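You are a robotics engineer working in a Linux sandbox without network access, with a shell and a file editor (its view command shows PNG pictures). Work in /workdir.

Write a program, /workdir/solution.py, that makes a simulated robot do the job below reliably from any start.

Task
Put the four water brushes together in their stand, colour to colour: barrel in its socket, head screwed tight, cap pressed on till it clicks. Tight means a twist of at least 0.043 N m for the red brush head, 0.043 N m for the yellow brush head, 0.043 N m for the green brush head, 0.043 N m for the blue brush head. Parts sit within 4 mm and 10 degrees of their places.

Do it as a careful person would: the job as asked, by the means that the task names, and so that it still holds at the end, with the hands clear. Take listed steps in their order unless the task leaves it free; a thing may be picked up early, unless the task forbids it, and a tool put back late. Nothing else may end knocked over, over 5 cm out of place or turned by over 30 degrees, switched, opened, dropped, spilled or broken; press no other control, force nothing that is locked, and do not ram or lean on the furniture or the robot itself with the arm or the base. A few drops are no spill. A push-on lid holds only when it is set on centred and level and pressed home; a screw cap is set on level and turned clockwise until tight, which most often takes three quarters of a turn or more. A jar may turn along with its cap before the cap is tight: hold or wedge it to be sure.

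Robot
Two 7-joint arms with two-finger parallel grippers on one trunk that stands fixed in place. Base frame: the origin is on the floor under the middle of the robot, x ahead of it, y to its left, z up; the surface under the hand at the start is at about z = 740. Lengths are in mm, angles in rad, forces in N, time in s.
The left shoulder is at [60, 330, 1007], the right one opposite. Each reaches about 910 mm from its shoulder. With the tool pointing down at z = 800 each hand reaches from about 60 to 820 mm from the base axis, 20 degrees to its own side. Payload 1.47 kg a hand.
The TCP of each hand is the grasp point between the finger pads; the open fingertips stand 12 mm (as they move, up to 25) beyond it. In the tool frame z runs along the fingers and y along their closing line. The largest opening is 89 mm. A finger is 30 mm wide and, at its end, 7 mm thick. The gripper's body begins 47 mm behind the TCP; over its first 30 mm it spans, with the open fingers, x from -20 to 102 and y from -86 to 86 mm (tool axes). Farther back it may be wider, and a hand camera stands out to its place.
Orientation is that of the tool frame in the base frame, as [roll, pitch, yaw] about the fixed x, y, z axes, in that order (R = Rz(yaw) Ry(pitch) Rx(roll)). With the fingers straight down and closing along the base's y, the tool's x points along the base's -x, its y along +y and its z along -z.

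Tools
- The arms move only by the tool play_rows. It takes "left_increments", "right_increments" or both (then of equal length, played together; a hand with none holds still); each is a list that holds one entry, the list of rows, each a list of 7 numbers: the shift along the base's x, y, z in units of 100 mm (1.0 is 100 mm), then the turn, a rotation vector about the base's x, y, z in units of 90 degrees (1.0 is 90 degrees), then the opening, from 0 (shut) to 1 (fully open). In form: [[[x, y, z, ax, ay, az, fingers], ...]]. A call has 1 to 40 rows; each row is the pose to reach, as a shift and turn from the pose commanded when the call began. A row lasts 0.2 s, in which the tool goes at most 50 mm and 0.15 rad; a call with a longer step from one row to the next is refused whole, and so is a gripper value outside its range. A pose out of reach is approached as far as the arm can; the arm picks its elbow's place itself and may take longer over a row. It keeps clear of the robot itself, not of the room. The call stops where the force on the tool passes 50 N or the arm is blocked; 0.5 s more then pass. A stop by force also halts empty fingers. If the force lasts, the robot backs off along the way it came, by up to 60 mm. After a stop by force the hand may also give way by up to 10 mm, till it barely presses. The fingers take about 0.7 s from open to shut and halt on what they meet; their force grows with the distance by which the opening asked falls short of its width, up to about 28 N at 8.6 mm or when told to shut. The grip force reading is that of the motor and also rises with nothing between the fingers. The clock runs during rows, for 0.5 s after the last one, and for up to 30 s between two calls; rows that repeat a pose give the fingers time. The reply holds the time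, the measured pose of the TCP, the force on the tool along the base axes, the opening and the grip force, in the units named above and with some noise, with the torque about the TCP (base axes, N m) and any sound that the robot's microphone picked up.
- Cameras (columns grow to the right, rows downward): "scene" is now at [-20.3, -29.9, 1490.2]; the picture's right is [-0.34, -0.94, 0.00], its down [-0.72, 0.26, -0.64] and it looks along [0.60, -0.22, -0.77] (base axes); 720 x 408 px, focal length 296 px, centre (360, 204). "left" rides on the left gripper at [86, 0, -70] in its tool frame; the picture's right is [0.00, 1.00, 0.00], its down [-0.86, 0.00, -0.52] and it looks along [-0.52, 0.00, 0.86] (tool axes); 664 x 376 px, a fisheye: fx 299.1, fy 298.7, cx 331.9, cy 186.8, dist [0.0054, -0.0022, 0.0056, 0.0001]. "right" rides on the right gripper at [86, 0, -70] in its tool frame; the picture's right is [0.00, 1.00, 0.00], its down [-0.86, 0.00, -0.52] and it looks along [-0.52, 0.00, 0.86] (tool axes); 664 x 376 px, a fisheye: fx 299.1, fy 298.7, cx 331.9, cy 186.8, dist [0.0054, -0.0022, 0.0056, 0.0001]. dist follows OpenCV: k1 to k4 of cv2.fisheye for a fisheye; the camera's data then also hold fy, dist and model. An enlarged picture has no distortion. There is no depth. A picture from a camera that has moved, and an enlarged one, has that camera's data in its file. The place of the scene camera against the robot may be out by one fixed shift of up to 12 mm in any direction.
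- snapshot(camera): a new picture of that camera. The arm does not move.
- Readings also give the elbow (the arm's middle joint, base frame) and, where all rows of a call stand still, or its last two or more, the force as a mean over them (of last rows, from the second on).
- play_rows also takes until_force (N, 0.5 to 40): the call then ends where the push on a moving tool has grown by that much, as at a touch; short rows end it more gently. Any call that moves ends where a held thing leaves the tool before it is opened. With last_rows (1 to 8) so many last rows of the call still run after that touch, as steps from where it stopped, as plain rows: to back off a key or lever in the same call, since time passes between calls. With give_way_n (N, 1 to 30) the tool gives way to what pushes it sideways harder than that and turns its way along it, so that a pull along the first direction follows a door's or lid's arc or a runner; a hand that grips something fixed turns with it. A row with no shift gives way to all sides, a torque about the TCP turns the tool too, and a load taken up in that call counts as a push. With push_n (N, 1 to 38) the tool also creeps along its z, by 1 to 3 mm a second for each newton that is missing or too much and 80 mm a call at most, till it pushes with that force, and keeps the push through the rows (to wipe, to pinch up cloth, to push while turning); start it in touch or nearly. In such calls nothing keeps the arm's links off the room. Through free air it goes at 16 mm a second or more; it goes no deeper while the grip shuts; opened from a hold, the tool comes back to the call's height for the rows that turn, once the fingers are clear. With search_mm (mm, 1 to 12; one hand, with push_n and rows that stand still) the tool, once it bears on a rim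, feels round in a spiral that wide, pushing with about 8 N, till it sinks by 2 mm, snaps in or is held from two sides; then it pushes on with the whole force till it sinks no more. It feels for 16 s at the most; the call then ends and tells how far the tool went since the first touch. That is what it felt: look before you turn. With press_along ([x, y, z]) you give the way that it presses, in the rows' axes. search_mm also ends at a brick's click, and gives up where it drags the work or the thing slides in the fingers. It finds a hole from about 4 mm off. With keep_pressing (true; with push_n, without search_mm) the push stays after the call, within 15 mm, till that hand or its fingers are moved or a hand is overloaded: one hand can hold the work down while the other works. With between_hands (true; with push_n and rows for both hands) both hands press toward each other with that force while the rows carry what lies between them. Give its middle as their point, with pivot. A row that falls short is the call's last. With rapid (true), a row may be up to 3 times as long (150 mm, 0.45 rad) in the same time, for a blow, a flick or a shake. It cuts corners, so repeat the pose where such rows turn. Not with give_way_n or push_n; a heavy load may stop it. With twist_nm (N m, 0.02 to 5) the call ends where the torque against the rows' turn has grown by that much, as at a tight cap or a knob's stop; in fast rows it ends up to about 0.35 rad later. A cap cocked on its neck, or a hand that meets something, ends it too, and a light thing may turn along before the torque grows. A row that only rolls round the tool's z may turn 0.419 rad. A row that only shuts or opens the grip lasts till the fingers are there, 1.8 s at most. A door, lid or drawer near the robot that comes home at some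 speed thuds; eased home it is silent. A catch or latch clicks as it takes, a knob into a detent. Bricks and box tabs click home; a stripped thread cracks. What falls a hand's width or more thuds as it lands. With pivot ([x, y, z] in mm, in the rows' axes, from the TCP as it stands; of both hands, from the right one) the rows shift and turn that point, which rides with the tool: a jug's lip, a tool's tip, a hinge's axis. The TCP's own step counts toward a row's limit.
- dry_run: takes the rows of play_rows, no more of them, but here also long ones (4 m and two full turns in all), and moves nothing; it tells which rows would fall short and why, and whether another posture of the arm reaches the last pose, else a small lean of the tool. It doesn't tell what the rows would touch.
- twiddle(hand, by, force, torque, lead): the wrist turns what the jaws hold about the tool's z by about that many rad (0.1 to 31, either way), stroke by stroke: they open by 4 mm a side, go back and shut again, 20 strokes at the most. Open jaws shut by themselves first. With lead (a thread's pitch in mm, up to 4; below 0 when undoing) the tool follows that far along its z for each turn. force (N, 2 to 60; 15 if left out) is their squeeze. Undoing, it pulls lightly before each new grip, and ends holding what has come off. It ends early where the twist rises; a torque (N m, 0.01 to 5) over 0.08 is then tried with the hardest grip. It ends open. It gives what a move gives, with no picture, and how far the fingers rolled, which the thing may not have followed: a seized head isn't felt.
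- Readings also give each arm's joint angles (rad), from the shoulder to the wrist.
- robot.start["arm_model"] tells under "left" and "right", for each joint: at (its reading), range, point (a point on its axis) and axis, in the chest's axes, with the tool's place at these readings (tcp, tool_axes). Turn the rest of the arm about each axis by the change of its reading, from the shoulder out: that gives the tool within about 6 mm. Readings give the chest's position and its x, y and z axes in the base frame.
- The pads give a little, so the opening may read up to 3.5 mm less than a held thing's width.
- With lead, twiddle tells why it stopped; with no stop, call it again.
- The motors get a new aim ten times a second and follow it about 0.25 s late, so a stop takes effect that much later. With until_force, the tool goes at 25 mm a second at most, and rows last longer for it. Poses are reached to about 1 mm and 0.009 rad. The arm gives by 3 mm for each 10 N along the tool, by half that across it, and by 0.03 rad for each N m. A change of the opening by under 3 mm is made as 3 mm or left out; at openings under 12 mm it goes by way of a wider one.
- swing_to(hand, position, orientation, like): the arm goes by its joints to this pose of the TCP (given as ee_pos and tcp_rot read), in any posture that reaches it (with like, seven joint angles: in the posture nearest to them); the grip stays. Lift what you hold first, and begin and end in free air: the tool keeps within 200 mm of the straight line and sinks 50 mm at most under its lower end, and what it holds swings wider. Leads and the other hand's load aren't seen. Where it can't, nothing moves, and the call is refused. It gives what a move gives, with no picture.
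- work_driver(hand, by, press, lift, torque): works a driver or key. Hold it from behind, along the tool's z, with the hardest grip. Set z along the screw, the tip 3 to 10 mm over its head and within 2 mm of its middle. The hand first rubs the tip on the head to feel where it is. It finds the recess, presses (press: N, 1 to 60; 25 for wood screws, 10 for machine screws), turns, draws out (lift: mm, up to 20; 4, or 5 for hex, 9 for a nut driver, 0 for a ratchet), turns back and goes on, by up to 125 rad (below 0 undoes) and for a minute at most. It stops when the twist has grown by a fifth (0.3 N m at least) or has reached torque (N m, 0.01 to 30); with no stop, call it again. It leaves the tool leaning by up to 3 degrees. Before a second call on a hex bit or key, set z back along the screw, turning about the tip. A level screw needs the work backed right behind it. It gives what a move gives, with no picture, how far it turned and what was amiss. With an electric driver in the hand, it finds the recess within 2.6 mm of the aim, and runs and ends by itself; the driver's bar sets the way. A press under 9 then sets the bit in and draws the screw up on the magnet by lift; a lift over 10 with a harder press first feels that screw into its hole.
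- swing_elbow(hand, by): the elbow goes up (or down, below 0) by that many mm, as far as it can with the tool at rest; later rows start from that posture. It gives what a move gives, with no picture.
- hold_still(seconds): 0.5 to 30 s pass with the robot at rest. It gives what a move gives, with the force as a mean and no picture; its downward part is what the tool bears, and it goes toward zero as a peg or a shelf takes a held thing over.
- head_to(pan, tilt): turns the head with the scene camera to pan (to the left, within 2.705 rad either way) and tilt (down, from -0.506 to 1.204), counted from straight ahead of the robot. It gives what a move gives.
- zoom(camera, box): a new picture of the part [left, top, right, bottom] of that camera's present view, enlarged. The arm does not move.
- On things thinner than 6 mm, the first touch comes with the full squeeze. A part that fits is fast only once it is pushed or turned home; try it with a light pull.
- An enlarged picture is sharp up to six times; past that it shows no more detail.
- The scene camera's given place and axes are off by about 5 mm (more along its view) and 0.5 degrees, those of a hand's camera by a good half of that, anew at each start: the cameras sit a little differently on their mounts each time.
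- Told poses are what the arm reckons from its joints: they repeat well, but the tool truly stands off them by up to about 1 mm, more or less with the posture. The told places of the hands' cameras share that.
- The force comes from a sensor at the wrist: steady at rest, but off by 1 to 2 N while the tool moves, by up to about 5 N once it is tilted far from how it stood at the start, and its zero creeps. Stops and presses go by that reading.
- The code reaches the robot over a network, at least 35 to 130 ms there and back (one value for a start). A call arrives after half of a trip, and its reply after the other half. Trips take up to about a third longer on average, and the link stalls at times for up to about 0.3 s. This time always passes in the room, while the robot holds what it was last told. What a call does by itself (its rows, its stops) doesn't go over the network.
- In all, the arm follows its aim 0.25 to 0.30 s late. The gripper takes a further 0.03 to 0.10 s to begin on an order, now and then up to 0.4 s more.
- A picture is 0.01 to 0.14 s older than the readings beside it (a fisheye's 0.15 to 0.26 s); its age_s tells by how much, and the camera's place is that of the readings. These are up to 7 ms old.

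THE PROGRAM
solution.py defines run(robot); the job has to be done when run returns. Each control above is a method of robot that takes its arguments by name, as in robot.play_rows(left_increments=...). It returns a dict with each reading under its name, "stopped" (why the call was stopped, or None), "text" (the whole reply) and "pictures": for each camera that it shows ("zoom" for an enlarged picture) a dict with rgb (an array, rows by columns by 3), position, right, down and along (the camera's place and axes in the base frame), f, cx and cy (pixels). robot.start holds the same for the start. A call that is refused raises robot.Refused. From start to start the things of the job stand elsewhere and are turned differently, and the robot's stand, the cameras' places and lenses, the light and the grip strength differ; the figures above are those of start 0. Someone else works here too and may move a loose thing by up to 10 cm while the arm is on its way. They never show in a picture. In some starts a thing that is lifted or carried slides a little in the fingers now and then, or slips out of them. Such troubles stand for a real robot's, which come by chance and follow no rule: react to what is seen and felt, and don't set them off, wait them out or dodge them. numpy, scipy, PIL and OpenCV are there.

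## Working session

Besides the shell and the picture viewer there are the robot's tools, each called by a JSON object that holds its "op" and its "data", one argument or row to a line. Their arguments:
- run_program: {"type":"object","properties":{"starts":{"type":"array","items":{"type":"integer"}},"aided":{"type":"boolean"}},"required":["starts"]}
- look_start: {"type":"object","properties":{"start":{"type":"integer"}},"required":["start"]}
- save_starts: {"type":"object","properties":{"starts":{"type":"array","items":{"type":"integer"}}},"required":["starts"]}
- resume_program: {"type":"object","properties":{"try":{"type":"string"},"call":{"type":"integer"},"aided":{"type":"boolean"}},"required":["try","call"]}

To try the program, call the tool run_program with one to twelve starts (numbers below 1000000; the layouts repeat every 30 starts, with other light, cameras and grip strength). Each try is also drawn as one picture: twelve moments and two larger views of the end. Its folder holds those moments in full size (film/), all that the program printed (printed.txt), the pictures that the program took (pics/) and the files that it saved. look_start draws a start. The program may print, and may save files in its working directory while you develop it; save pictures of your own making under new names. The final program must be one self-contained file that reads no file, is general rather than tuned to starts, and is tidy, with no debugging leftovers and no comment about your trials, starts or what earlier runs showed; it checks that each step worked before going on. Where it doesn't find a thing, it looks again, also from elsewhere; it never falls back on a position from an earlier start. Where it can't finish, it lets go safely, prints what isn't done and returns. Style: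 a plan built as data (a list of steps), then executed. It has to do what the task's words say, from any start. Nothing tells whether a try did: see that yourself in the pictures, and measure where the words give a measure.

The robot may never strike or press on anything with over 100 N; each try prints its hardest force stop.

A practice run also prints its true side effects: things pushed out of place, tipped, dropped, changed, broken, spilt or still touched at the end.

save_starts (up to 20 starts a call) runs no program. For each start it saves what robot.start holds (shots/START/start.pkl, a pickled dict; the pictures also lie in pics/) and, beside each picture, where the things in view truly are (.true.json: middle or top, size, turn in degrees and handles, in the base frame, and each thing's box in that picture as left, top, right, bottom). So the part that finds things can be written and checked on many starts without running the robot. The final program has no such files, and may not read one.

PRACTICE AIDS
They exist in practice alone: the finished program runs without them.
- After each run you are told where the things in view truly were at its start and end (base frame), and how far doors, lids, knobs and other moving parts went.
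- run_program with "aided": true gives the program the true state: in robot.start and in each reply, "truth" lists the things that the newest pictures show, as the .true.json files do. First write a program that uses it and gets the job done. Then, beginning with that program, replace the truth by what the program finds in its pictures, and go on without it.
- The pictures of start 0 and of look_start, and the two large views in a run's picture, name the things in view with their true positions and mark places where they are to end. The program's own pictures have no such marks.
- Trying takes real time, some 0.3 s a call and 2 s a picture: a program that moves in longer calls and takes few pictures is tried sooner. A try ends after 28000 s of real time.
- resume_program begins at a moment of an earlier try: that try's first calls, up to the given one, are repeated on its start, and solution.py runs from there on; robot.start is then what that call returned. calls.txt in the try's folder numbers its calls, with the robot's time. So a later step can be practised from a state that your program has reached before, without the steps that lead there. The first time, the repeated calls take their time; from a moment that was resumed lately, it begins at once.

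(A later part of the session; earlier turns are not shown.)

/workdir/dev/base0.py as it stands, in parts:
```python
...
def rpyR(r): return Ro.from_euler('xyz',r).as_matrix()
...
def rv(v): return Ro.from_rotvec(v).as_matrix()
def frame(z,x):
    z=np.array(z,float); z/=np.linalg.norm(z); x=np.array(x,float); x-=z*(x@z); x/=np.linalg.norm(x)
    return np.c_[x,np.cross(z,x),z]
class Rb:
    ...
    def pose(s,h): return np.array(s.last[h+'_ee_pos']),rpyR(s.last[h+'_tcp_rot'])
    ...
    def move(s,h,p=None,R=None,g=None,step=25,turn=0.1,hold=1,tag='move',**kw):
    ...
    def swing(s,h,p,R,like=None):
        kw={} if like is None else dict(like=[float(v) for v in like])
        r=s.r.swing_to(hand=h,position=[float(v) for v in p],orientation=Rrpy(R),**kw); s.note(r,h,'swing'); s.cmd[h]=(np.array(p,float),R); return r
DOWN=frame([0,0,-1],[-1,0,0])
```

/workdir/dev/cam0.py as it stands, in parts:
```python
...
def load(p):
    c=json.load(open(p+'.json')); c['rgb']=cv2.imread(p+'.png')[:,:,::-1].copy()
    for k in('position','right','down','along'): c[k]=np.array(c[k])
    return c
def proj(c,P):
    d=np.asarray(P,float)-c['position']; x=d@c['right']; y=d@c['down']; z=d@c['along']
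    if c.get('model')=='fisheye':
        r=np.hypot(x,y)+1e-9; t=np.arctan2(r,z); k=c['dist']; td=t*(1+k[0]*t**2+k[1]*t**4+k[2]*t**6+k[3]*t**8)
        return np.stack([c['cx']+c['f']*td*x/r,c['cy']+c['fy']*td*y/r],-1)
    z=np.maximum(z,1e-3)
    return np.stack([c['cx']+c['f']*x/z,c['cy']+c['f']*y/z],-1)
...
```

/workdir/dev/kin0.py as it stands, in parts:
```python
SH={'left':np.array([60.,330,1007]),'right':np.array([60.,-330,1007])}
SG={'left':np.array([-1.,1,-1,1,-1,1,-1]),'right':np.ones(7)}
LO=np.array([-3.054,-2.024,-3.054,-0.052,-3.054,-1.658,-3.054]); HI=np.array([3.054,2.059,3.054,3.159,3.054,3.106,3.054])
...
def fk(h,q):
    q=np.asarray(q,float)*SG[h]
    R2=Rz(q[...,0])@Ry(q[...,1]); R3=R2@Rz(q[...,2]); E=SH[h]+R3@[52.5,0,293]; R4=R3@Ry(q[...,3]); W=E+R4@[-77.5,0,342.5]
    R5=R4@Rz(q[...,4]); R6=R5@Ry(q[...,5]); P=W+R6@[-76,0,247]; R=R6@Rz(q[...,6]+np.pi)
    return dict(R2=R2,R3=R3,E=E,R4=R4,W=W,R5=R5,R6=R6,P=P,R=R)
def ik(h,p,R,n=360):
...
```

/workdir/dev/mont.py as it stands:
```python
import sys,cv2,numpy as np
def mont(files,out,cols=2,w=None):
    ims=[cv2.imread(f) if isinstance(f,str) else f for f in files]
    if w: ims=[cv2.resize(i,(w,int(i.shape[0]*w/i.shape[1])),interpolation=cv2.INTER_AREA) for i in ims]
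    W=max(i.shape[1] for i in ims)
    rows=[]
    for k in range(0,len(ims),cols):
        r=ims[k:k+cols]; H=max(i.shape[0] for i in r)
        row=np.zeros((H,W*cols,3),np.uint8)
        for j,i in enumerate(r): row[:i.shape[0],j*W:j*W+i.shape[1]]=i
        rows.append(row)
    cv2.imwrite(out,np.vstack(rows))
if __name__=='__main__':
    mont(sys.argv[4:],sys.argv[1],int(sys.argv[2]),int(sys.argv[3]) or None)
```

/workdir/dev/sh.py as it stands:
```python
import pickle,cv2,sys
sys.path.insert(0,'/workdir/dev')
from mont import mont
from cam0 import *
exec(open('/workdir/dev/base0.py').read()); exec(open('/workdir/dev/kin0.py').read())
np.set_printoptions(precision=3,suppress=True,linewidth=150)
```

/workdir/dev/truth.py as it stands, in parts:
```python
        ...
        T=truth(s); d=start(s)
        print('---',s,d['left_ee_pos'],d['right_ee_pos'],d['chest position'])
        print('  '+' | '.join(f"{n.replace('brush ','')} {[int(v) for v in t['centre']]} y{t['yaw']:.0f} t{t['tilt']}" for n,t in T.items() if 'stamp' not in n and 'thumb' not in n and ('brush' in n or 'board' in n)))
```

View /tmp/m.png

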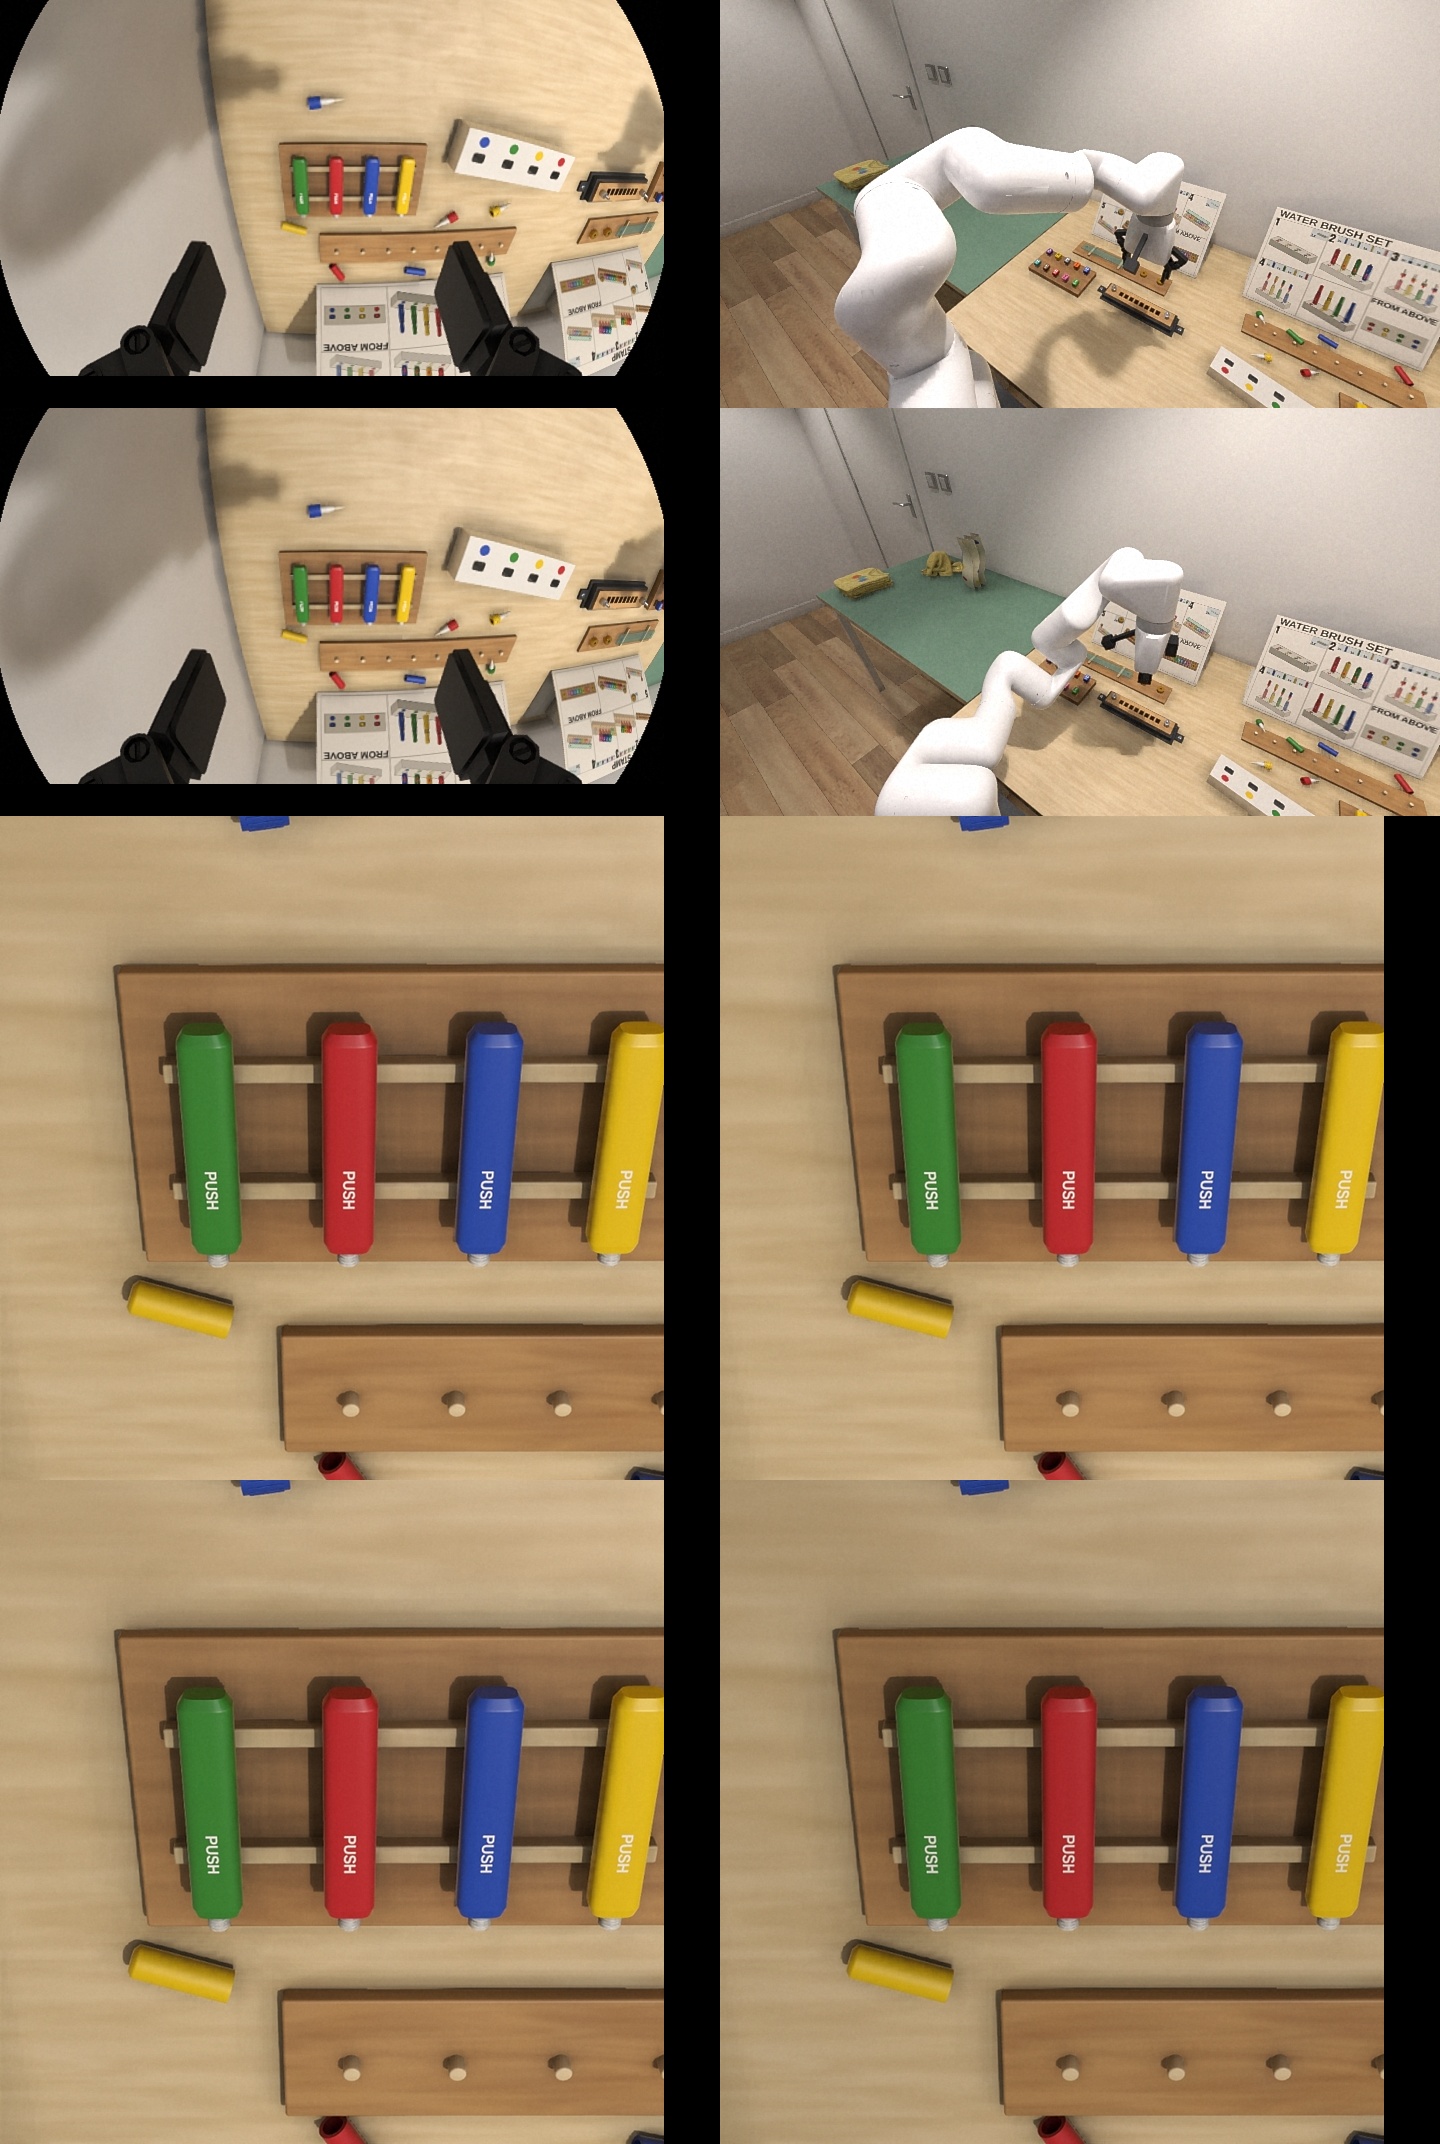

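```bash
cd /workdir/runs/009_start0/; head -22 printed.txt | cut -c1-250
```

```text
try [ 0.59 -0.12 -0.27  2.08 -0.04  1.19 -2.81] 220.0 220.0
swing left t 1.5 [480.2, 200.3, 1000.5] [3.142, 0.0, 3.14] F [0.2, -0.1, 0.2] T [0.0, 0.04, 0.0] w 88.8 0.1 q [0.552, -0.124, -0.241, 2.077, -0.031, 1.185, -2.819] stop None {}
[ 480.            4.48936168 1002.8789373 ] [[ 0.          1.          0.        ]
 [-0.51948688  0.          0.85447842]
 [ 0.85447842 -0.          0.51948688]]
try [-0.28  0.66  0.53  2.18  1.79  1.74 -2.81] 65.0 65.0
refused it found no way there; nothing moved
try [ 0.19  0.57  0.03  2.2   1.97  1.99 -2.74] 65.0 65.0
refused it found no way there; nothing moved
try [-2.11 -0.8   2.31  2.26  2.51  2.41 -2.42] 65.0 65.0
refused it found no way there; nothing moved
try [-2.15 -0.77  2.35  2.25  2.46  2.38 -2.46] 65.0 65.0
refused it found no way there; nothing moved
try [-2.19 -0.75  2.39  2.25  2.41  2.36 -2.49] 65.0 65.0
refused it found no way there; nothing moved
try [-2.24 -0.72  2.44  2.24  2.36  2.33 -2.52] 65.0 65.0
refused it found no way there; nothing moved
move left t 6.1 [479.8, 199.8, 1000.4] [3.142, 0.002, 3.14] F [-0.1, -0.1, 0.5] T [0.01, -0.01, 0.0] w 88.8 0.0 q [0.553, -0.124, -0.239, 2.077, -0.033, 1.185, -2.817] stop None {}
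move left t 8.6 [479.8, 199.8, 1000.4] [3.142, 0.0, 3.14] F [0.0, 0.1, 0.2] T [-0.02, 0.01, 0.0] w 29.6 0.0 q [0.553, -0.124, -0.239, 2.077, -0.033, 1.185, -2.817] stop None {}
move left t 11.2 [479.8, 199.8, 1000.4] [3.142, 0.0, 3.14] F [-0.1, 0.0, 0.3] T [0.0, -0.01, 0.0] w 0.0 22.3 q [0.553, -0.124, -0.239, 2.077, -0.033, 1.185, -2.817] stop None {}
move left t 15.5 [479.9, 199.8, 1000.1] [-3.14, 0.003, 1.925] F [0.0, -0.1, 0.3] T [0.01, 0.0, 0.0] w 0.0 23.1 q [2.569, -1.794, -0.717, 1.932, -1.489, 2.438, -3.061] stop None {'left hand out of reach, approached as far as the arm can': 'row 13 (row
move left t 17.7 [479.8, 199.8, 1000.2] [-3.14, 0.003, 1.925] F [-0.1, 0.0, 0.3] T [-0.01, -0.02, 0.0] w 0.0 23.1 q [2.569, -1.794, -0.717, 1.932, -1.489, 2.438, -3.061] stop None {}
```

```bash
cd /workdir; cat > dev/plan0.py <<'E'
ARM=[('R2',0,(0,75,0),62),('R2',0,(0,65,70),58),('R2',0,(0,10,150),54),('R2',0,(0,0,215),52),
     ('R3',1,(-30,0,-40),52),('R3',1,(0,-10,0),55),('R4',1,(0,-80,0),55),('R4',1,(-45,-65,25),52),('R4',1,(-75,-15,75),48),('R4',1,(-77,0,130),46),('R4',1,(-77,0,180),46),
     ('R5',2,(0,15,-120),44),('R5',2,(0,55,-60),36),('R5',2,(0,60,0),42),('R6',2,(0,5,0),46),('R6',2,(-76,0,-10),46),('R6',2,(-76,0,45),44),('R6',2,(-76,0,100),44),('R6',2,(-76,0,160),52)]
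RAD=np.array([a[3] for a in ARM],float)
def spheres(h,f):
    O=[SH[h],f['E'],f['W']]
    return np.stack([O[o]+f[k]@np.array(c,float) for k,o,c,r in ARM],-2)
def clear0(h,q,wall=-597):
    f=fk(h,q); S=np.concatenate([spheres(h,f),(f['P']+f['R']@[20,0,-50])[...,None,:]],-2); r=np.r_[RAD,90]
    return (np.minimum(np.minimum(S[...,1]-wall,S[...,2]-740),860-S[...,0])-r).min(-1)
def swing_ok(h,path):
    P=fk(h,path)['P']; a,b=P[:,:1],P[:,-1:]; d=b-a
    t=np.clip(((P-a)*d).sum(-1)/((d*d).sum(-1)+1e-6),0,1)
    return np.linalg.norm(P-a-t[...,None]*d,axis=-1).max(1), np.minimum(a[:,0,2],b[:,0,2])-P[...,2].min(1)
def goto(b,h,p,R,show=False):
    q0=np.array(b.last[h+'_joint angles']); Q=ik(h,np.array(p,float),R)
    path=q0+(Q-q0)[:,None]*np.linspace(0,1,25)[:,None]
    dev,sink=swing_ok(h,path)
    c=clear0(h,path); cost=np.abs(Q-q0).sum(1)*10-np.minimum(c.min(1),20)*5-np.minimum(c[:,-1],60)+300*np.maximum(0,.4-np.minimum(Q*SG[h]-LO,HI-Q*SG[h])).sum(1)+np.maximum(0,dev-170)*10+np.maximum(0,sink-35)*10
    for i in np.argsort(cost)[::5][:3]:
        print('try',Q[i].round(2),c[i].min().round(),c[i,-1].round(),dev[i].round(),sink[i].round())
        if c[i].min()<0: continue
        try: return b.swing(h,p,R,Q[i])
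        except b.r.Refused as e: print('refused',e)
def camto(c,d,up):
    d=np.array(d,float); d/=np.linalg.norm(d); up=np.array(up,float); up-=d*(up@d); up/=np.linalg.norm(up)
    R=frame(0.8545*d-0.5195*(-up),-0.5195*d-0.8545*(-up))
    return np.array(c,float)-R@[86,0,-70],R
E
python3 - <<'E'
exec(open('/workdir/dev/sh.py').read()); exec(open('/workdir/dev/plan0.py').read())
S=pickle.load(open('runs/009_start0/shots.pkl','rb'))
ims=[]
for i in(1,6,19,21):
    c=S[i][0]['scene']; r=S[i][1]; im=cv2.resize(c['rgb'][:,:,::-1],None,fx=1.6,fy=1.6)
    sp=spheres('left',fk('left',r['left_joint angles']))
    for s,ra in zip(sp,RAD):
        d=s-c['position']; L=np.linalg.norm(d); d/=L; u=np.cross(d,[0,0,1]); u/=np.linalg.norm(u); v=np.cross(d,u); t=np.linspace(0,6.283,30)[:,None]
        cv2.polylines(im,[(1.6*proj(c,s+ra*(np.cos(t)*u+np.sin(t)*v))).astype(np.int32)],True,(0,0,255),1)
    ims.append(im[80:,:800])
mont(ims,'/tmp/m.png',2)
print(clear0('right',[0.405,-1.031,-0.51,2.304,-0.127,1.131,0.463]))
E
```

```text
24.237427132711332
```

View /tmp/m.png

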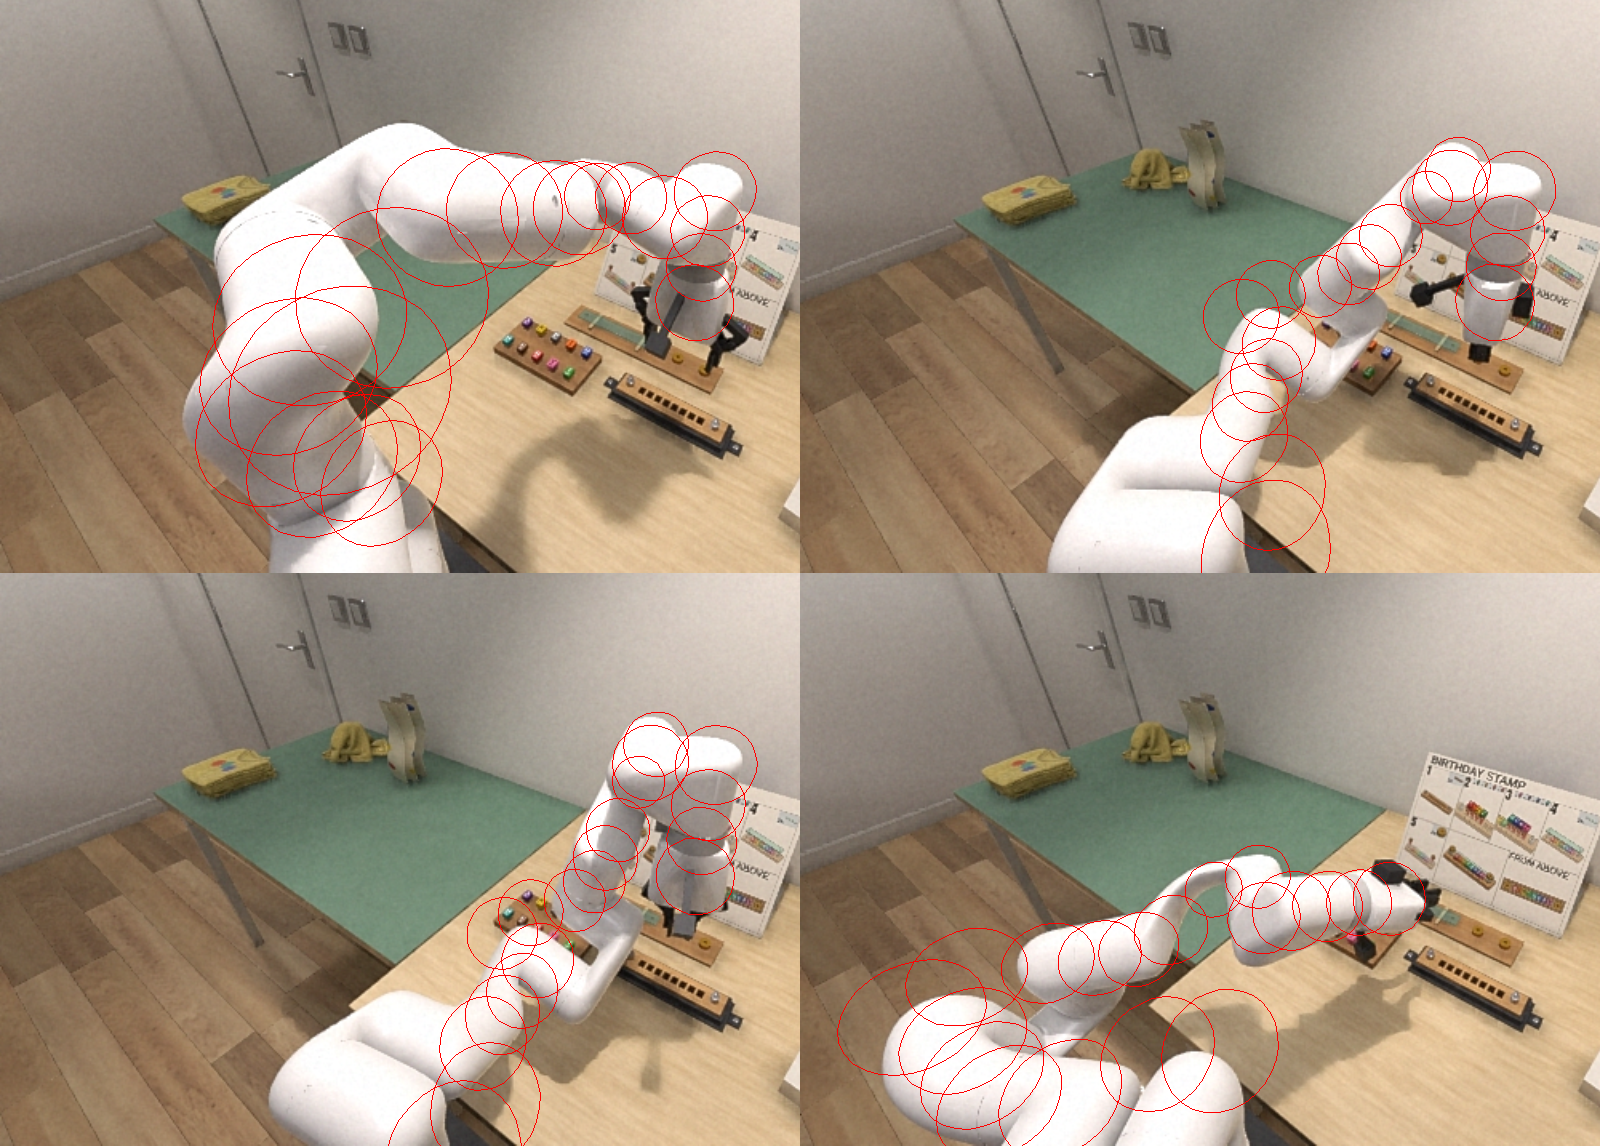

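```bash
cd /workdir; python3 - <<'E'
s=open('dev/plan0.py').read()
i=s.index('def clear0')
s='''ARM=[('R2',0,(0,80,0),58),('R2',0,(0,75,65),52),('R2',0,(0,25,130),50),('R2',0,(0,0,190),50),
     ('R3',1,(-45,0,-50),50),('R3',1,(0,0,0),54),('R3',1,(0,-50,0),50),('R4',1,(0,-95,0),48),('R4',1,(-40,-100,35),40),('R4',1,(-77,-90,75),44),('R4',1,(-77,-45,75),46),('R4',1,(-77,0,80),50),('R4',1,(-77,0,135),46),('R4',1,(-77,0,185),46),
     ('R5',2,(0,-15,-120),40),('R5',2,(0,-60,-65),32),('R5',2,(0,-62,0),42),('R6',2,(0,-5,0),46),('R6',2,(0,25,0),44),('R6',2,(-76,0,-10),46),('R6',2,(-76,0,45),44),('R6',2,(-76,0,100),44),('R6',2,(-76,0,160),52)]
RAD=np.array([a[3] for a in ARM],float)
def spheres(h,f):
    O=[SH[h],f['E'],f['W']]
    return np.stack([O[o]+f[k]@(np.array(c,float)*[1,SG[h][0],1]) for k,o,c,r in ARM],-2)
'''+s[i:]
open('dev/plan0.py','w').write(s)
E
cat >> dev/sh.py <<'E'
exec(open('/workdir/dev/plan0.py').read())
def over(c,h,q,k=1.3):
    im=cv2.resize(c['rgb'][:,:,::-1],None,fx=k,fy=k)
    sp=spheres(h,fk(h,q))
    for s,ra in zip(sp,RAD):
        d=s-c['position']; L=np.linalg.norm(d); d/=L; u=np.cross(d,[0,0,1]); u/=np.linalg.norm(u); v=np.cross(d,u); t=np.linspace(0,6.283,30)[:,None]
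        if d@c['along']>0.3: cv2.polylines(im,[(k*proj(c,s+ra*(np.cos(t)*u+np.sin(t)*v))).astype(np.int32)],True,(0,0,255),1)
    return im
E
python3 - <<'E'
exec(open('/workdir/dev/sh.py').read())
S=pickle.load(open('runs/009_start0/shots.pkl','rb'))
ims=[over(S[i][0]['scene'],'left',S[i][1]['left_joint angles'])[60:,:650] for i in(1,6,21)]
ims.append(over(load('runs/008_start0/pics/012_scene'),'right',[0.405,-1.031,-0.51,2.304,-0.127,1.131,0.463])[60:,:650])
q=[-1.066, -0.559, 0.599, 2.133, 0.304, 1.489, 2.574]
ims.append(over(load('runs/007_start0/pics/002_scene'),'right',q)[60:,:650])
ims.append(over(load('shots/0/pics/000_scene'),'right',q)[:-60,-650:])
mont(ims,'/tmp/m.png',3)
print(clear0('right',[0.405,-1.031,-0.51,2.304,-0.127,1.131,0.463]))
E
```

```text
-2.941190477764394
```

View /tmp/m.png

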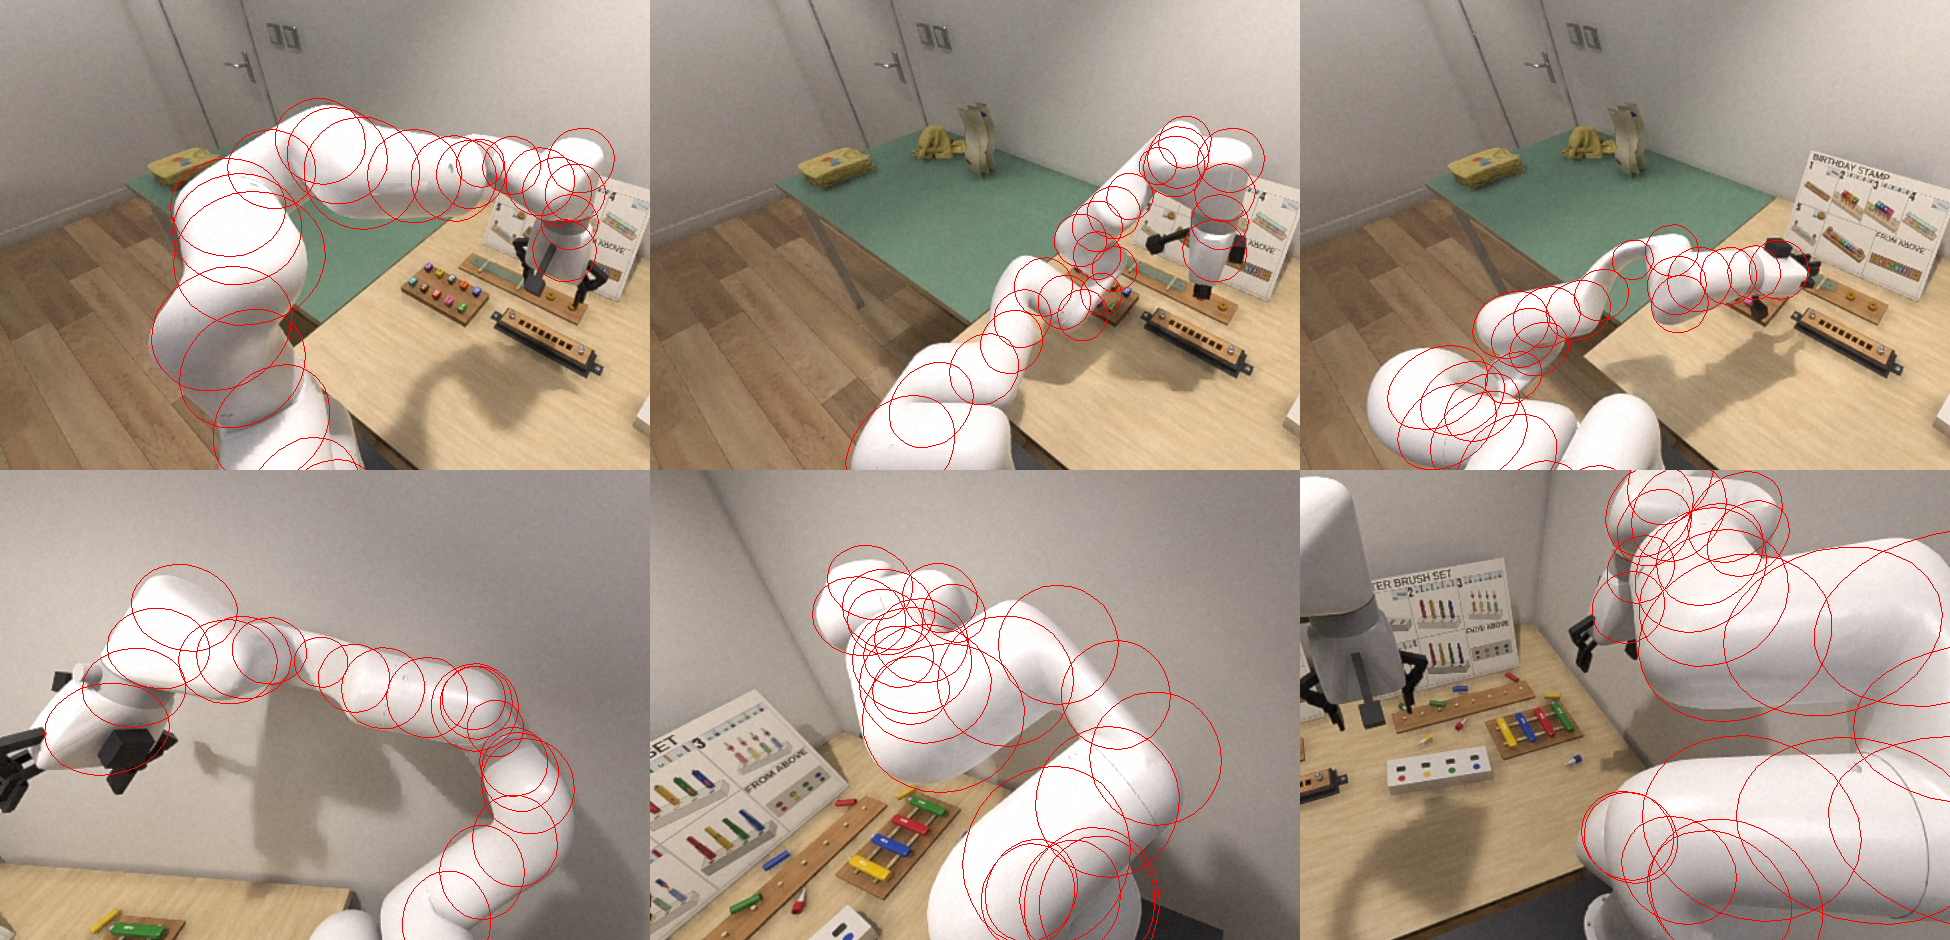

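```bash
cd /workdir; cat dev/base0.py dev/kin0.py dev/plan0.py > solution.py; cat >> solution.py <<'E'
def run(robot):
    b=Rb(robot)
    def shot(cam,box=None):
        r=robot.zoom(camera=cam,box=box) if box else robot.snapshot(camera=cam)
        shots.append((r['pictures'],{k:v for k,v in b.last.items() if k!='pictures'}))
    shots=[]
    goto(b,'left',[450,150,1050],DOWN)
    goto(b,'right',[450,-280,1000],frame([0,0,-1],[-1,0,0]))
    p,R=camto([450,70,1030],[0,-1,0],[0,0,-1]); print(p,R)
    goto(b,'left',p,R)
    shot('left')
    for g in (89,30,0):
        b.move('right',g=g,hold=6); shot('left',[242,98,422,278])
    b.move('right',g=20,hold=6); shot('left',[302,130,362,190])
    goto(b,'right',[450,-280,1000],frame([0,0,-1],[0,1,0]))
    for g in (0,17,30,50,89):
        b.move('right',g=g,hold=6); shot('left',[242,98,422,278])
    b.move('right',g=20,hold=6); shot('left',[302,130,362,190]); shot('right'); shot('right',[232,150,432,350])
    pickle.dump(shots,open('shots.pkl','wb'))
    goto(b,'right',[300,-380,1100],frame([0,0,-1],[-1,0,0]))
    rng=np.random.default_rng(0); D=[]
    for k in range(30):
        p=np.array([rng.uniform(350,650),rng.uniform(0,350),rng.uniform(930,1050)])
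        R=rv(rng.normal(size=3)*[.5,.5,0])@rv([0,0,rng.uniform(-3.1,3.1)])@DOWN
        q0=np.array(b.last['left_joint angles']); Q=ik('left',p,R)
        if len(Q)==0: continue
        path=q0+(Q-q0)[:,None]*np.linspace(0,1,25)[:,None]; dev,sink=swing_ok('left',path); c=clear0('left',path,wall=-200).min(1)
        ok=np.flatnonzero((dev<170)&(sink<35)&(c>20)&(np.minimum(Q*SG['left']-LO,HI-Q*SG['left']).min(1)>0.35)&(np.abs(Q[:,0])<2))
        if len(ok)==0: continue
        q=Q[rng.choice(ok)]
        try: r=b.swing('left',p,R,q)
        except robot.Refused as e: print('refused',q.round(2),e); D.append(('ref',q0,q)); continue
        D.append(('swing',q0,q,r['left_joint angles'],r['time']))
        for j in range(3):
            q0=b.last['left_joint angles']; b.cmd['left']=b.pose('left'); p,R=b.cmd['left']
            d=rng.normal(size=3); d*=[60,20,5][j]/np.linalg.norm(d); 
            r=b.move('left',p+d,rv(rng.normal(size=3)*0.05*(j==1))@R,step=rng.choice([5,15,30]))
            D.append(('rows',q0,r['left_joint angles'],r['time']))
    pickle.dump(D,open('D.pkl','wb'))
E
```

```text
(no output)
```

{"op": "run_program", "data": {
  "starts": [0],
  "aided": true
}}

```text
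start 0: the program ran to its end; ended at 221 s after 116 calls; force stops 0; side effects: none; picture: runs/010_start0/film.png
truly, at the start (base frame, mm): brush stand middle [492.0, -121.0, 760.0], turned -99.0 degrees; red brush barrel middle [547.0, -413.0, 764.0], turned -90.0 degrees; yellow brush barrel middle [547.0, -310.0, 764.0], turned -90.0 degrees; green brush barrel middle [547.0, -465.0, 764.0], turned -90.0 degrees; blue brush barrel middle [547.0, -361.0, 764.0], turned -90.0 degrees; red brush head middle [625.0, -221.0, 748.0], turned -123.0 degrees; red brush cap middle [746.0, -410.0, 747.0], turned -62.0 degrees; yellow brush head middle [600.0, -109.0, 746.0], turned 69.0 degrees; yellow brush cap middle [635.0, -485.0, 748.0], turned -19.0 degrees; green brush head middle [719.0, -94.0, 754.0], turned 15.0 degrees; green brush cap middle [705.0, -178.0, 756.0], turned 131.0 degrees; blue brush head middle [417.0, -426.0, 748.0], turned 97.0 degrees; blue brush cap middle [750.0, -255.0, 748.0], turned -14.0 degrees; barrel board middle [545.0, -387.0, 748.0], turned -90.0 degrees; stamp frame middle [555.0, 223.0, 774.0], turned -90.0 degrees
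truly, at the end (base frame, mm): brush stand middle [492.0, -121.0, 760.0], turned -99.0 degrees; red brush barrel middle [547.0, -413.0, 764.0], turned -90.0 degrees; yellow brush barrel middle [547.0, -310.0, 764.0], turned -90.0 degrees; green brush barrel middle [547.0, -465.0, 764.0], turned -90.0 degrees; blue brush barrel middle [547.0, -361.0, 764.0], turned -90.0 degrees; red brush head middle [625.0, -221.0, 748.0], turned -123.0 degrees; red brush cap middle [746.0, -410.0, 747.0], turned -62.0 degrees; yellow brush head middle [600.0, -109.0, 746.0], turned 69.0 degrees; yellow brush cap middle [635.0, -485.0, 748.0], turned -19.0 degrees; green brush head middle [719.0, -94.0, 754.0], turned 15.0 degrees; green brush cap middle [705.0, -178.0, 756.0], turned 131.0 degrees; blue brush head middle [417.0, -426.0, 748.0], turned 97.0 degrees; blue brush cap middle [750.0, -255.0, 748.0], turned -14.0 degrees; stamp frame middle [555.0, 223.0, 774.0], turned -90.0 degrees; thumb nut middle [680.0, 202.0, 756.0], turned 90.0 degrees; thumb nut middle [680.0, 262.0, 756.0], turned 90.0 degrees
9] [-2.962, 0.178, 1.717] F [0.0, -0.4, 0.0] T [0.05, 0.0, -0.01] w 88.8 0.0 q [1.972, 0.935, -1.97, 2.143, 0.988, 1.716, 1.426] stop None {}
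move left t 196.8 [402.2, 114.6, 971.8] [-2.962, 0.178, 1.715] F [0.0, 0.0, -0.4] T [-0.02, 0.01, 0.01] w 88.8 0.0 q [1.96, 0.934, -1.955, 2.138, 0.995, 1.707, 1.424] stop None {}
swing left t 202.2 [549.7, 231.2, 940.1] [2.618, -0.302, -2.51] F [-0.2, 0.0, -0.4] T [0.0, 0.0, 0.0] w 88.8 0.1 q [0.749, 0.806, -0.824, 1.185, 0.291, 1.908, -2.628] stop None {}
move left t 205.7 [587.8, 195.2, 911.7] [2.616, -0.302, -2.508] F [-0.3, 0.3, -0.1] T [-0.04, -0.03, 0.01] w 88.8 0.0 q [0.581, 1.035, -0.719, 0.78, 0.379, 2.037, -2.536] stop None {}
move left t 206.9 [589.3, 185.3, 930.4] [2.676, -0.33, -2.515] F [-0.2, 0.3, 0.1] T [-0.04, -0.01, 0.01] w 88.8 0.0 q [0.546, 1.016, -0.691, 0.726, 0.414, 2.072, -2.524] stop None {}
move left t 208.2 [585.6, 182.2, 931.8] [2.676, -0.331, -2.515] F [-0.1, 0.0, -0.2] T [0.0, 0.01, 0.0] w 88.8 0.0 q [0.564, 1.0, -0.695, 0.757, 0.41, 2.063, -2.52] stop None {}
swing left t 210.5 [551.1, 2.0, 952.1] [2.841, -0.135, 2.711] F [-0.3, 0.3, -0.2] T [-0.04, -0.02, 0.0] w 88.8 0.1 q [0.335, 0.682, 0.574, 1.199, -0.571, 1.607, -2.695] stop None {}
move left t 212.1 [552.4, -36.4, 905.8] [2.841, -0.136, 2.711] F [-0.2, 0.2, -0.1] T [-0.03, -0.02, -0.01] w 88.8 0.2 q [0.429, 0.824, 0.546, 1.094, -0.606, 1.587, -2.644] stop None {}
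move left t 213.2 [566.6, -32.9, 920.3] [2.894, -0.086, 2.716] F [0.0, 0.0, -0.1] T [0.0, -0.01, 0.0] w 88.8 0.2 q [0.377, 0.785, 0.565, 1.121, -0.581, 1.527, -2.658] stop None {}
move left t 214.2 [564.9, -36.9, 918.4] [2.894, -0.086, 2.716] F [-0.2, 0.1, -0.3] T [-0.01, -0.03, -0.01] w 88.8 0.1 q [0.386, 0.792, 0.564, 1.114, -0.583, 1.527, -2.653] stop None {}
swing left t 216.8 [507.8, 162.9, 956.8] [2.728, 0.181, -1.279] F [-0.5, 0.2, -0.3] T [0.0, -0.04, 0.01] w 88.8 0.2 q [0.586, 0.433, -0.353, 1.501, 0.202, 1.682, -1.033] stop None {}
move left t 218.7 [509.0, 102.8, 945.9] [2.73, 0.182, -1.283] F [0.0, 0.0, -0.1] T [-0.01, 0.02, 0.01] w 88.8 0.1 q [0.625, 0.517, -0.3, 1.401, 0.244, 1.686, -0.942] stop None {}
move left t 219.7 [526.8, 108.7, 953.4] [2.656, 0.252, -1.288] F [-0.3, 0.0, 0.4] T [-0.02, -0.06, 0.0] w 88.8 0.1 q [0.557, 0.686, -0.29, 1.122, 0.26, 1.894, -0.93] stop None {}
move left t 221.0 [526.4, 104.3, 956.4] [2.656, 0.25, -1.288] F [-0.2, 0.4, -0.4] T [-0.06, 0.01, 0.02] w 88.8 0.1 q [0.56, 0.691, -0.286, 1.105, 0.264, 1.904, -0.922] stop None {}
```

```bash
cd /workdir/runs/010_start0; grep -v '^move\|^swing' printed.txt | cut -c1-200; python3 - <<'E'
exec(open('/workdir/dev/sh.py').read())
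D=pickle.load(open('D.pkl','rb'))
def jac(h,q):
    f=fk(h,q); J=[]
    for i in range(7):
        d=np.array(q,float); d[i]+=1e-5; g=fk(h,d); J.append(np.r_[(g['P']-f['P'])/1e-5/1000,Ro.from_matrix(g['R']@f['R'].T).as_rotvec()/1e-5])
    return np.array(J).T
for d in D:
    if d[0]=='swing':
        print('swing like',d[2].round(2),'diff',(np.array(d[3])-d[2]).round(2), 'E',(fk('left',d[3])['E']-fk('left',d[2])['E']).round())
    elif d[0]=='rows':
        q0,q1=np.array(d[1]),np.array(d[2]); n=np.linalg.svd(jac('left',(q0+q1)/2))[2][-1]
        print('     |dq| %.3f null %.3f'%(np.linalg.norm(q1-q0),n@(q1-q0)),end='')
        if D[(D.index(d)+1)%len(D)][0]!='rows': print()
E
```

```text
try [ 0.79 -0.18 -0.32  1.98 -0.06  1.33 -2.66] 209.0 209.0 11.0 0.0
try [-1.32 -0.84  1.08  2.17  0.72  1.48  2.64] 87.0 209.0 18.0 0.0
[ 450.          -34.48936168 1067.1210627 ] [[ 0.          1.          0.        ]
 [ 0.51948688  0.         -0.85447842]
 [-0.85447842  0.         -0.51948688]]
try [ 0.97 -0.14 -0.46  2.19  1.17  0.88  1.35] 209.0 209.0 28.0 9.0
try [-1.29 -0.81  1.08  2.18  0.7   1.46 -2.05] 207.0 209.0 0.0 0.0
try [-1.24 -1.01  0.52  2.26  0.45  1.8   2.3 ] 119.0 127.0 22.0 0.0
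swing like [-1.32 -0.9   1.54  2.01  0.92  1.06 -2.59] diff [ 0.01  0.06  0.03  0.01 -0.05 -0.05  0.03] E [ 1. 11. 13.]
     |dq| 0.148 null -0.006     |dq| 0.082 null 0.008     |dq| 0.029 null 0.002
swing like [-0.88  0.51  1.07  1.65  0.05  1.06 -1.69] diff [ 0.  0.  0. -0. -0. -0.  0.] E [ 1.  1. -1.]
     |dq| 0.300 null -0.007     |dq| 0.074 null -0.002     |dq| 0.035 null -0.001
swing like [-0.57 -0.36  1.34  2.22 -0.41  0.87 -2.69] diff [ 0.04  0.05 -0.02 -0.01 -0.06  0.02  0.04] E [10. 10.  5.]
     |dq| 0.747 null 0.020     |dq| 0.276 null 0.001     |dq| 0.020 null -0.001
swing like [-1.88  0.65  2.28  2.46 -0.85  0.68  0.47] diff [ 0.03  0.03 -0.03 -0.   -0.04  0.02  0.02] E [ 4.  7. -5.]
     |dq| 0.304 null 0.014     |dq| 0.122 null 0.005     |dq| 0.014 null 0.003
swing like [-1.71  0.32  2.42  2.21  2.54 -1.15  2.57] diff [ 0.1   0.03 -0.07  0.   -0.04 -0.02  0.04] E [ 8.  8. -2.]
     |dq| 0.382 null 0.027     |dq| 0.123 null -0.042     |dq| 0.018 null 0.001
swing like [ 0.35  0.35 -0.08  1.74  2.64 -1.27  1.52] diff [-0.02  0.    0.02 -0.   -0.   -0.   -0.  ] E [ 1.  2. -0.]
     |dq| 0.201 null 0.008     |dq| 0.127 null 0.002     |dq| 0.014 null -0.001
swing like [ 1.25  0.58 -1.68  1.94  0.99  1.31  0.54] diff [ 0.01 -0.03  0.01  0.01 -0.03 -0.03  0.01] E [-4.  7.  5.]
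     |dq| 0.383 null 0.013     |dq| 0.148 null -0.001     |dq| 0.026 null -0.002
swing like [ 0.7   1.34 -1.71  0.98  2.3   2.5   0.09] diff [ 0.01 -0.06  0.1  -0.01 -0.14 -0.05 -0.04] E [-3.  1. 11.]
     |dq| 0.384 null 0.003     |dq| 0.165 null -0.017     |dq| 0.033 null -0.004
swing like [-0.27 -0.46  0.99  2.48 -0.13  0.94 -1.13] diff [ 0.03  0.02 -0.03 -0.   -0.03  0.01  0.03] E [4. 5. 3.]
     |dq| 0.361 null 0.018     |dq| 0.335 null 0.002     |dq| 0.041 null -0.002
swing like [-1.89 -0.5   2.08  1.72  0.18  1.61 -0.57] diff [ 0.04 -0.03 -0.06  0.    0.04  0.   -0.03] E [-2. -9. -4.]
     |dq| 0.312 null -0.018     |dq| 0.235 null -0.009     |dq| 0.041 null 0.036
swing like [-0.85 -0.62  1.09  2.27  0.23  1.42  2.12] diff [-0. -0.  0. -0.  0.  0. -0.] E [ 0. -0. -0.]
     |dq| 0.447 null 0.013     |dq| 0.101 null 0.000     |dq| 0.025 null 0.001
swing like [-0.17  0.72  0.97  1.23 -0.51  1.41  0.06] diff [-0.01  0.    0.01  0.   -0.   -0.    0.  ] E [ 0.  2. -0.]
     |dq| 0.563 null -0.019     |dq| 0.761 null -0.530     |dq| 0.011 null -0.001
swing like [-0.51  0.63  1.48  2.11 -1.38  1.69  0.5 ] diff [ 0.   -0.06 -0.04  0.    0.04 -0.06 -0.01] E [-12.  -7.  10.]
     |dq| 0.206 null 0.004     |dq| 0.122 null -0.008     |dq| 0.019 null -0.001
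swing like [-0.19  1.42  2.13  1.29 -2.27  2.49 -1.67] diff [-0.04 -0.08 -0.1  -0.01  0.15 -0.07  0.06] E [-5.  8. 17.]
     |dq| 0.201 null -0.013     |dq| 0.212 null -0.018     |dq| 0.016 null -0.006
swing like [-1.33  0.94  1.8   1.82 -0.52  2.   -2.63] diff [ 0.    0.01  0.01  0.   -0.    0.    0.01] E [ 0.  1. -2.]
     |dq| 0.203 null 0.007     |dq| 0.114 null 0.002     |dq| 0.025 null -0.001
swing like [ 1.26 -1.5  -1.54  2.55 -0.8   0.58  0.72] diff [ 0.   -0.04 -0.   -0.01 -0.04  0.03  0.03] E [  1.   1. -11.]
     |dq| 0.290 null 0.005     |dq| 0.107 null 0.011     |dq| 0.022 null 0.002
swing like [ 1.39 -0.76 -0.95  2.26 -0.42  1.06 -0.18] diff [-0.04  0.04  0.02  0.01  0.05 -0.02 -0.04] E [-7. -9.  7.]
     |dq| 0.233 null -0.023     |dq| 0.201 null 0.025     |dq| 0.032 null -0.003
swing like [ 1.35  0.65 -1.11  1.48  0.79  2.   -1.57] diff [-0.05 -0.05  0.1   0.   -0.05 -0.04  0.04] E [ 5. 11.  7.]
     |dq| 0.416 null -0.005     |dq| 0.101 null 0.012     |dq| 0.022 null 0.003
swing like [ 1.68  0.96 -1.76  1.91  1.04  1.7   1.45] diff [ 0.   -0.03  0.02 -0.   -0.02 -0.02  0.01] E [0. 5. 6.]
     |dq| 0.356 null 0.020     |dq| 0.110 null 0.002     |dq| 0.023 null -0.001
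swing like [ 0.8   0.85 -0.93  1.18  0.36  1.92 -2.68] diff [-0.05 -0.04  0.11  0.   -0.07 -0.02  0.05] E [ 1. 11.  7.]
     |dq| 0.537 null 0.025     |dq| 0.089 null 0.010     |dq| 0.041 null 0.001
swing like [ 0.33  0.68  0.58  1.21 -0.57  1.6  -2.69] diff [ 0.01  0.   -0.01 -0.01  0.    0.   -0.  ] E [-0. -1. -1.]
     |dq| 0.212 null -0.004     |dq| 0.099 null -0.001     |dq| 0.014 null -0.000
swing like [ 0.62  0.44 -0.4   1.5   0.22  1.69 -1.04] diff [-0.04 -0.01  0.05  0.   -0.01 -0.    0.01] E [1. 4. 1.]
     |dq| 0.177 null 0.016     |dq| 0.393 null 0.003     |dq| 0.023 null 0.001
```

```bash
cd /workdir/runs/010_start0; python3 - <<'E'
exec(open('/workdir/dev/sh.py').read())
S=pickle.load(open('shots.pkl','rb'))
def plane(i,ax,off=0,s=0.4,ext=(-130,130,-200,40)):
    c=list(S[i][0].values())[0]; r=S[i][1]; p=np.array(r['right_ee_pos']); R=rpyR(r['right_tcp_rot'])
    U,Z=np.meshgrid(np.arange(ext[0],ext[1],s),np.arange(ext[2],ext[3],s))
    P=p+U[...,None]*R[:,ax]+Z[...,None]*R[:,2]+off*R[:,1-ax]
    uv=proj(c,P).astype(np.float32); im=cv2.remap(np.ascontiguousarray(c['rgb'][:,:,::-1]),uv[...,0],uv[...,1],cv2.INTER_LINEAR)
    im=(255*(im/255.)**0.6).astype(np.uint8)
    st=20 if s>0.2 else 5
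    for u in range(-200,200,st):
        x=int((u-ext[0])/s); cv2.line(im,(x,0),(x,2000),(0,0,255) if u==0 else (0,200,0),1); cv2.putText(im,str(u),(x,10),0,0.35,(255,0,0))
        y=int((u-ext[2])/s); cv2.line(im,(0,y),(2000,y),(0,0,255) if u==0 else (0,200,0),1); cv2.putText(im,str(u),(0,y),0,0.35,(255,0,0))
    return im
mont([plane(1,0,ext=(-80,130,-170,40)),plane(3,0,ext=(-80,130,-170,40)),plane(4,0,off=15,s=0.1,ext=(-26,26,-20,32)),plane(6,1,ext=(-105,105,-170,40)),plane(9,1,ext=(-105,105,-170,40)),plane(10,1,off=15,s=0.1,ext=(-26,26,-20,32))],'/tmp/m.png',3)
E
```

```text
(no output)
```

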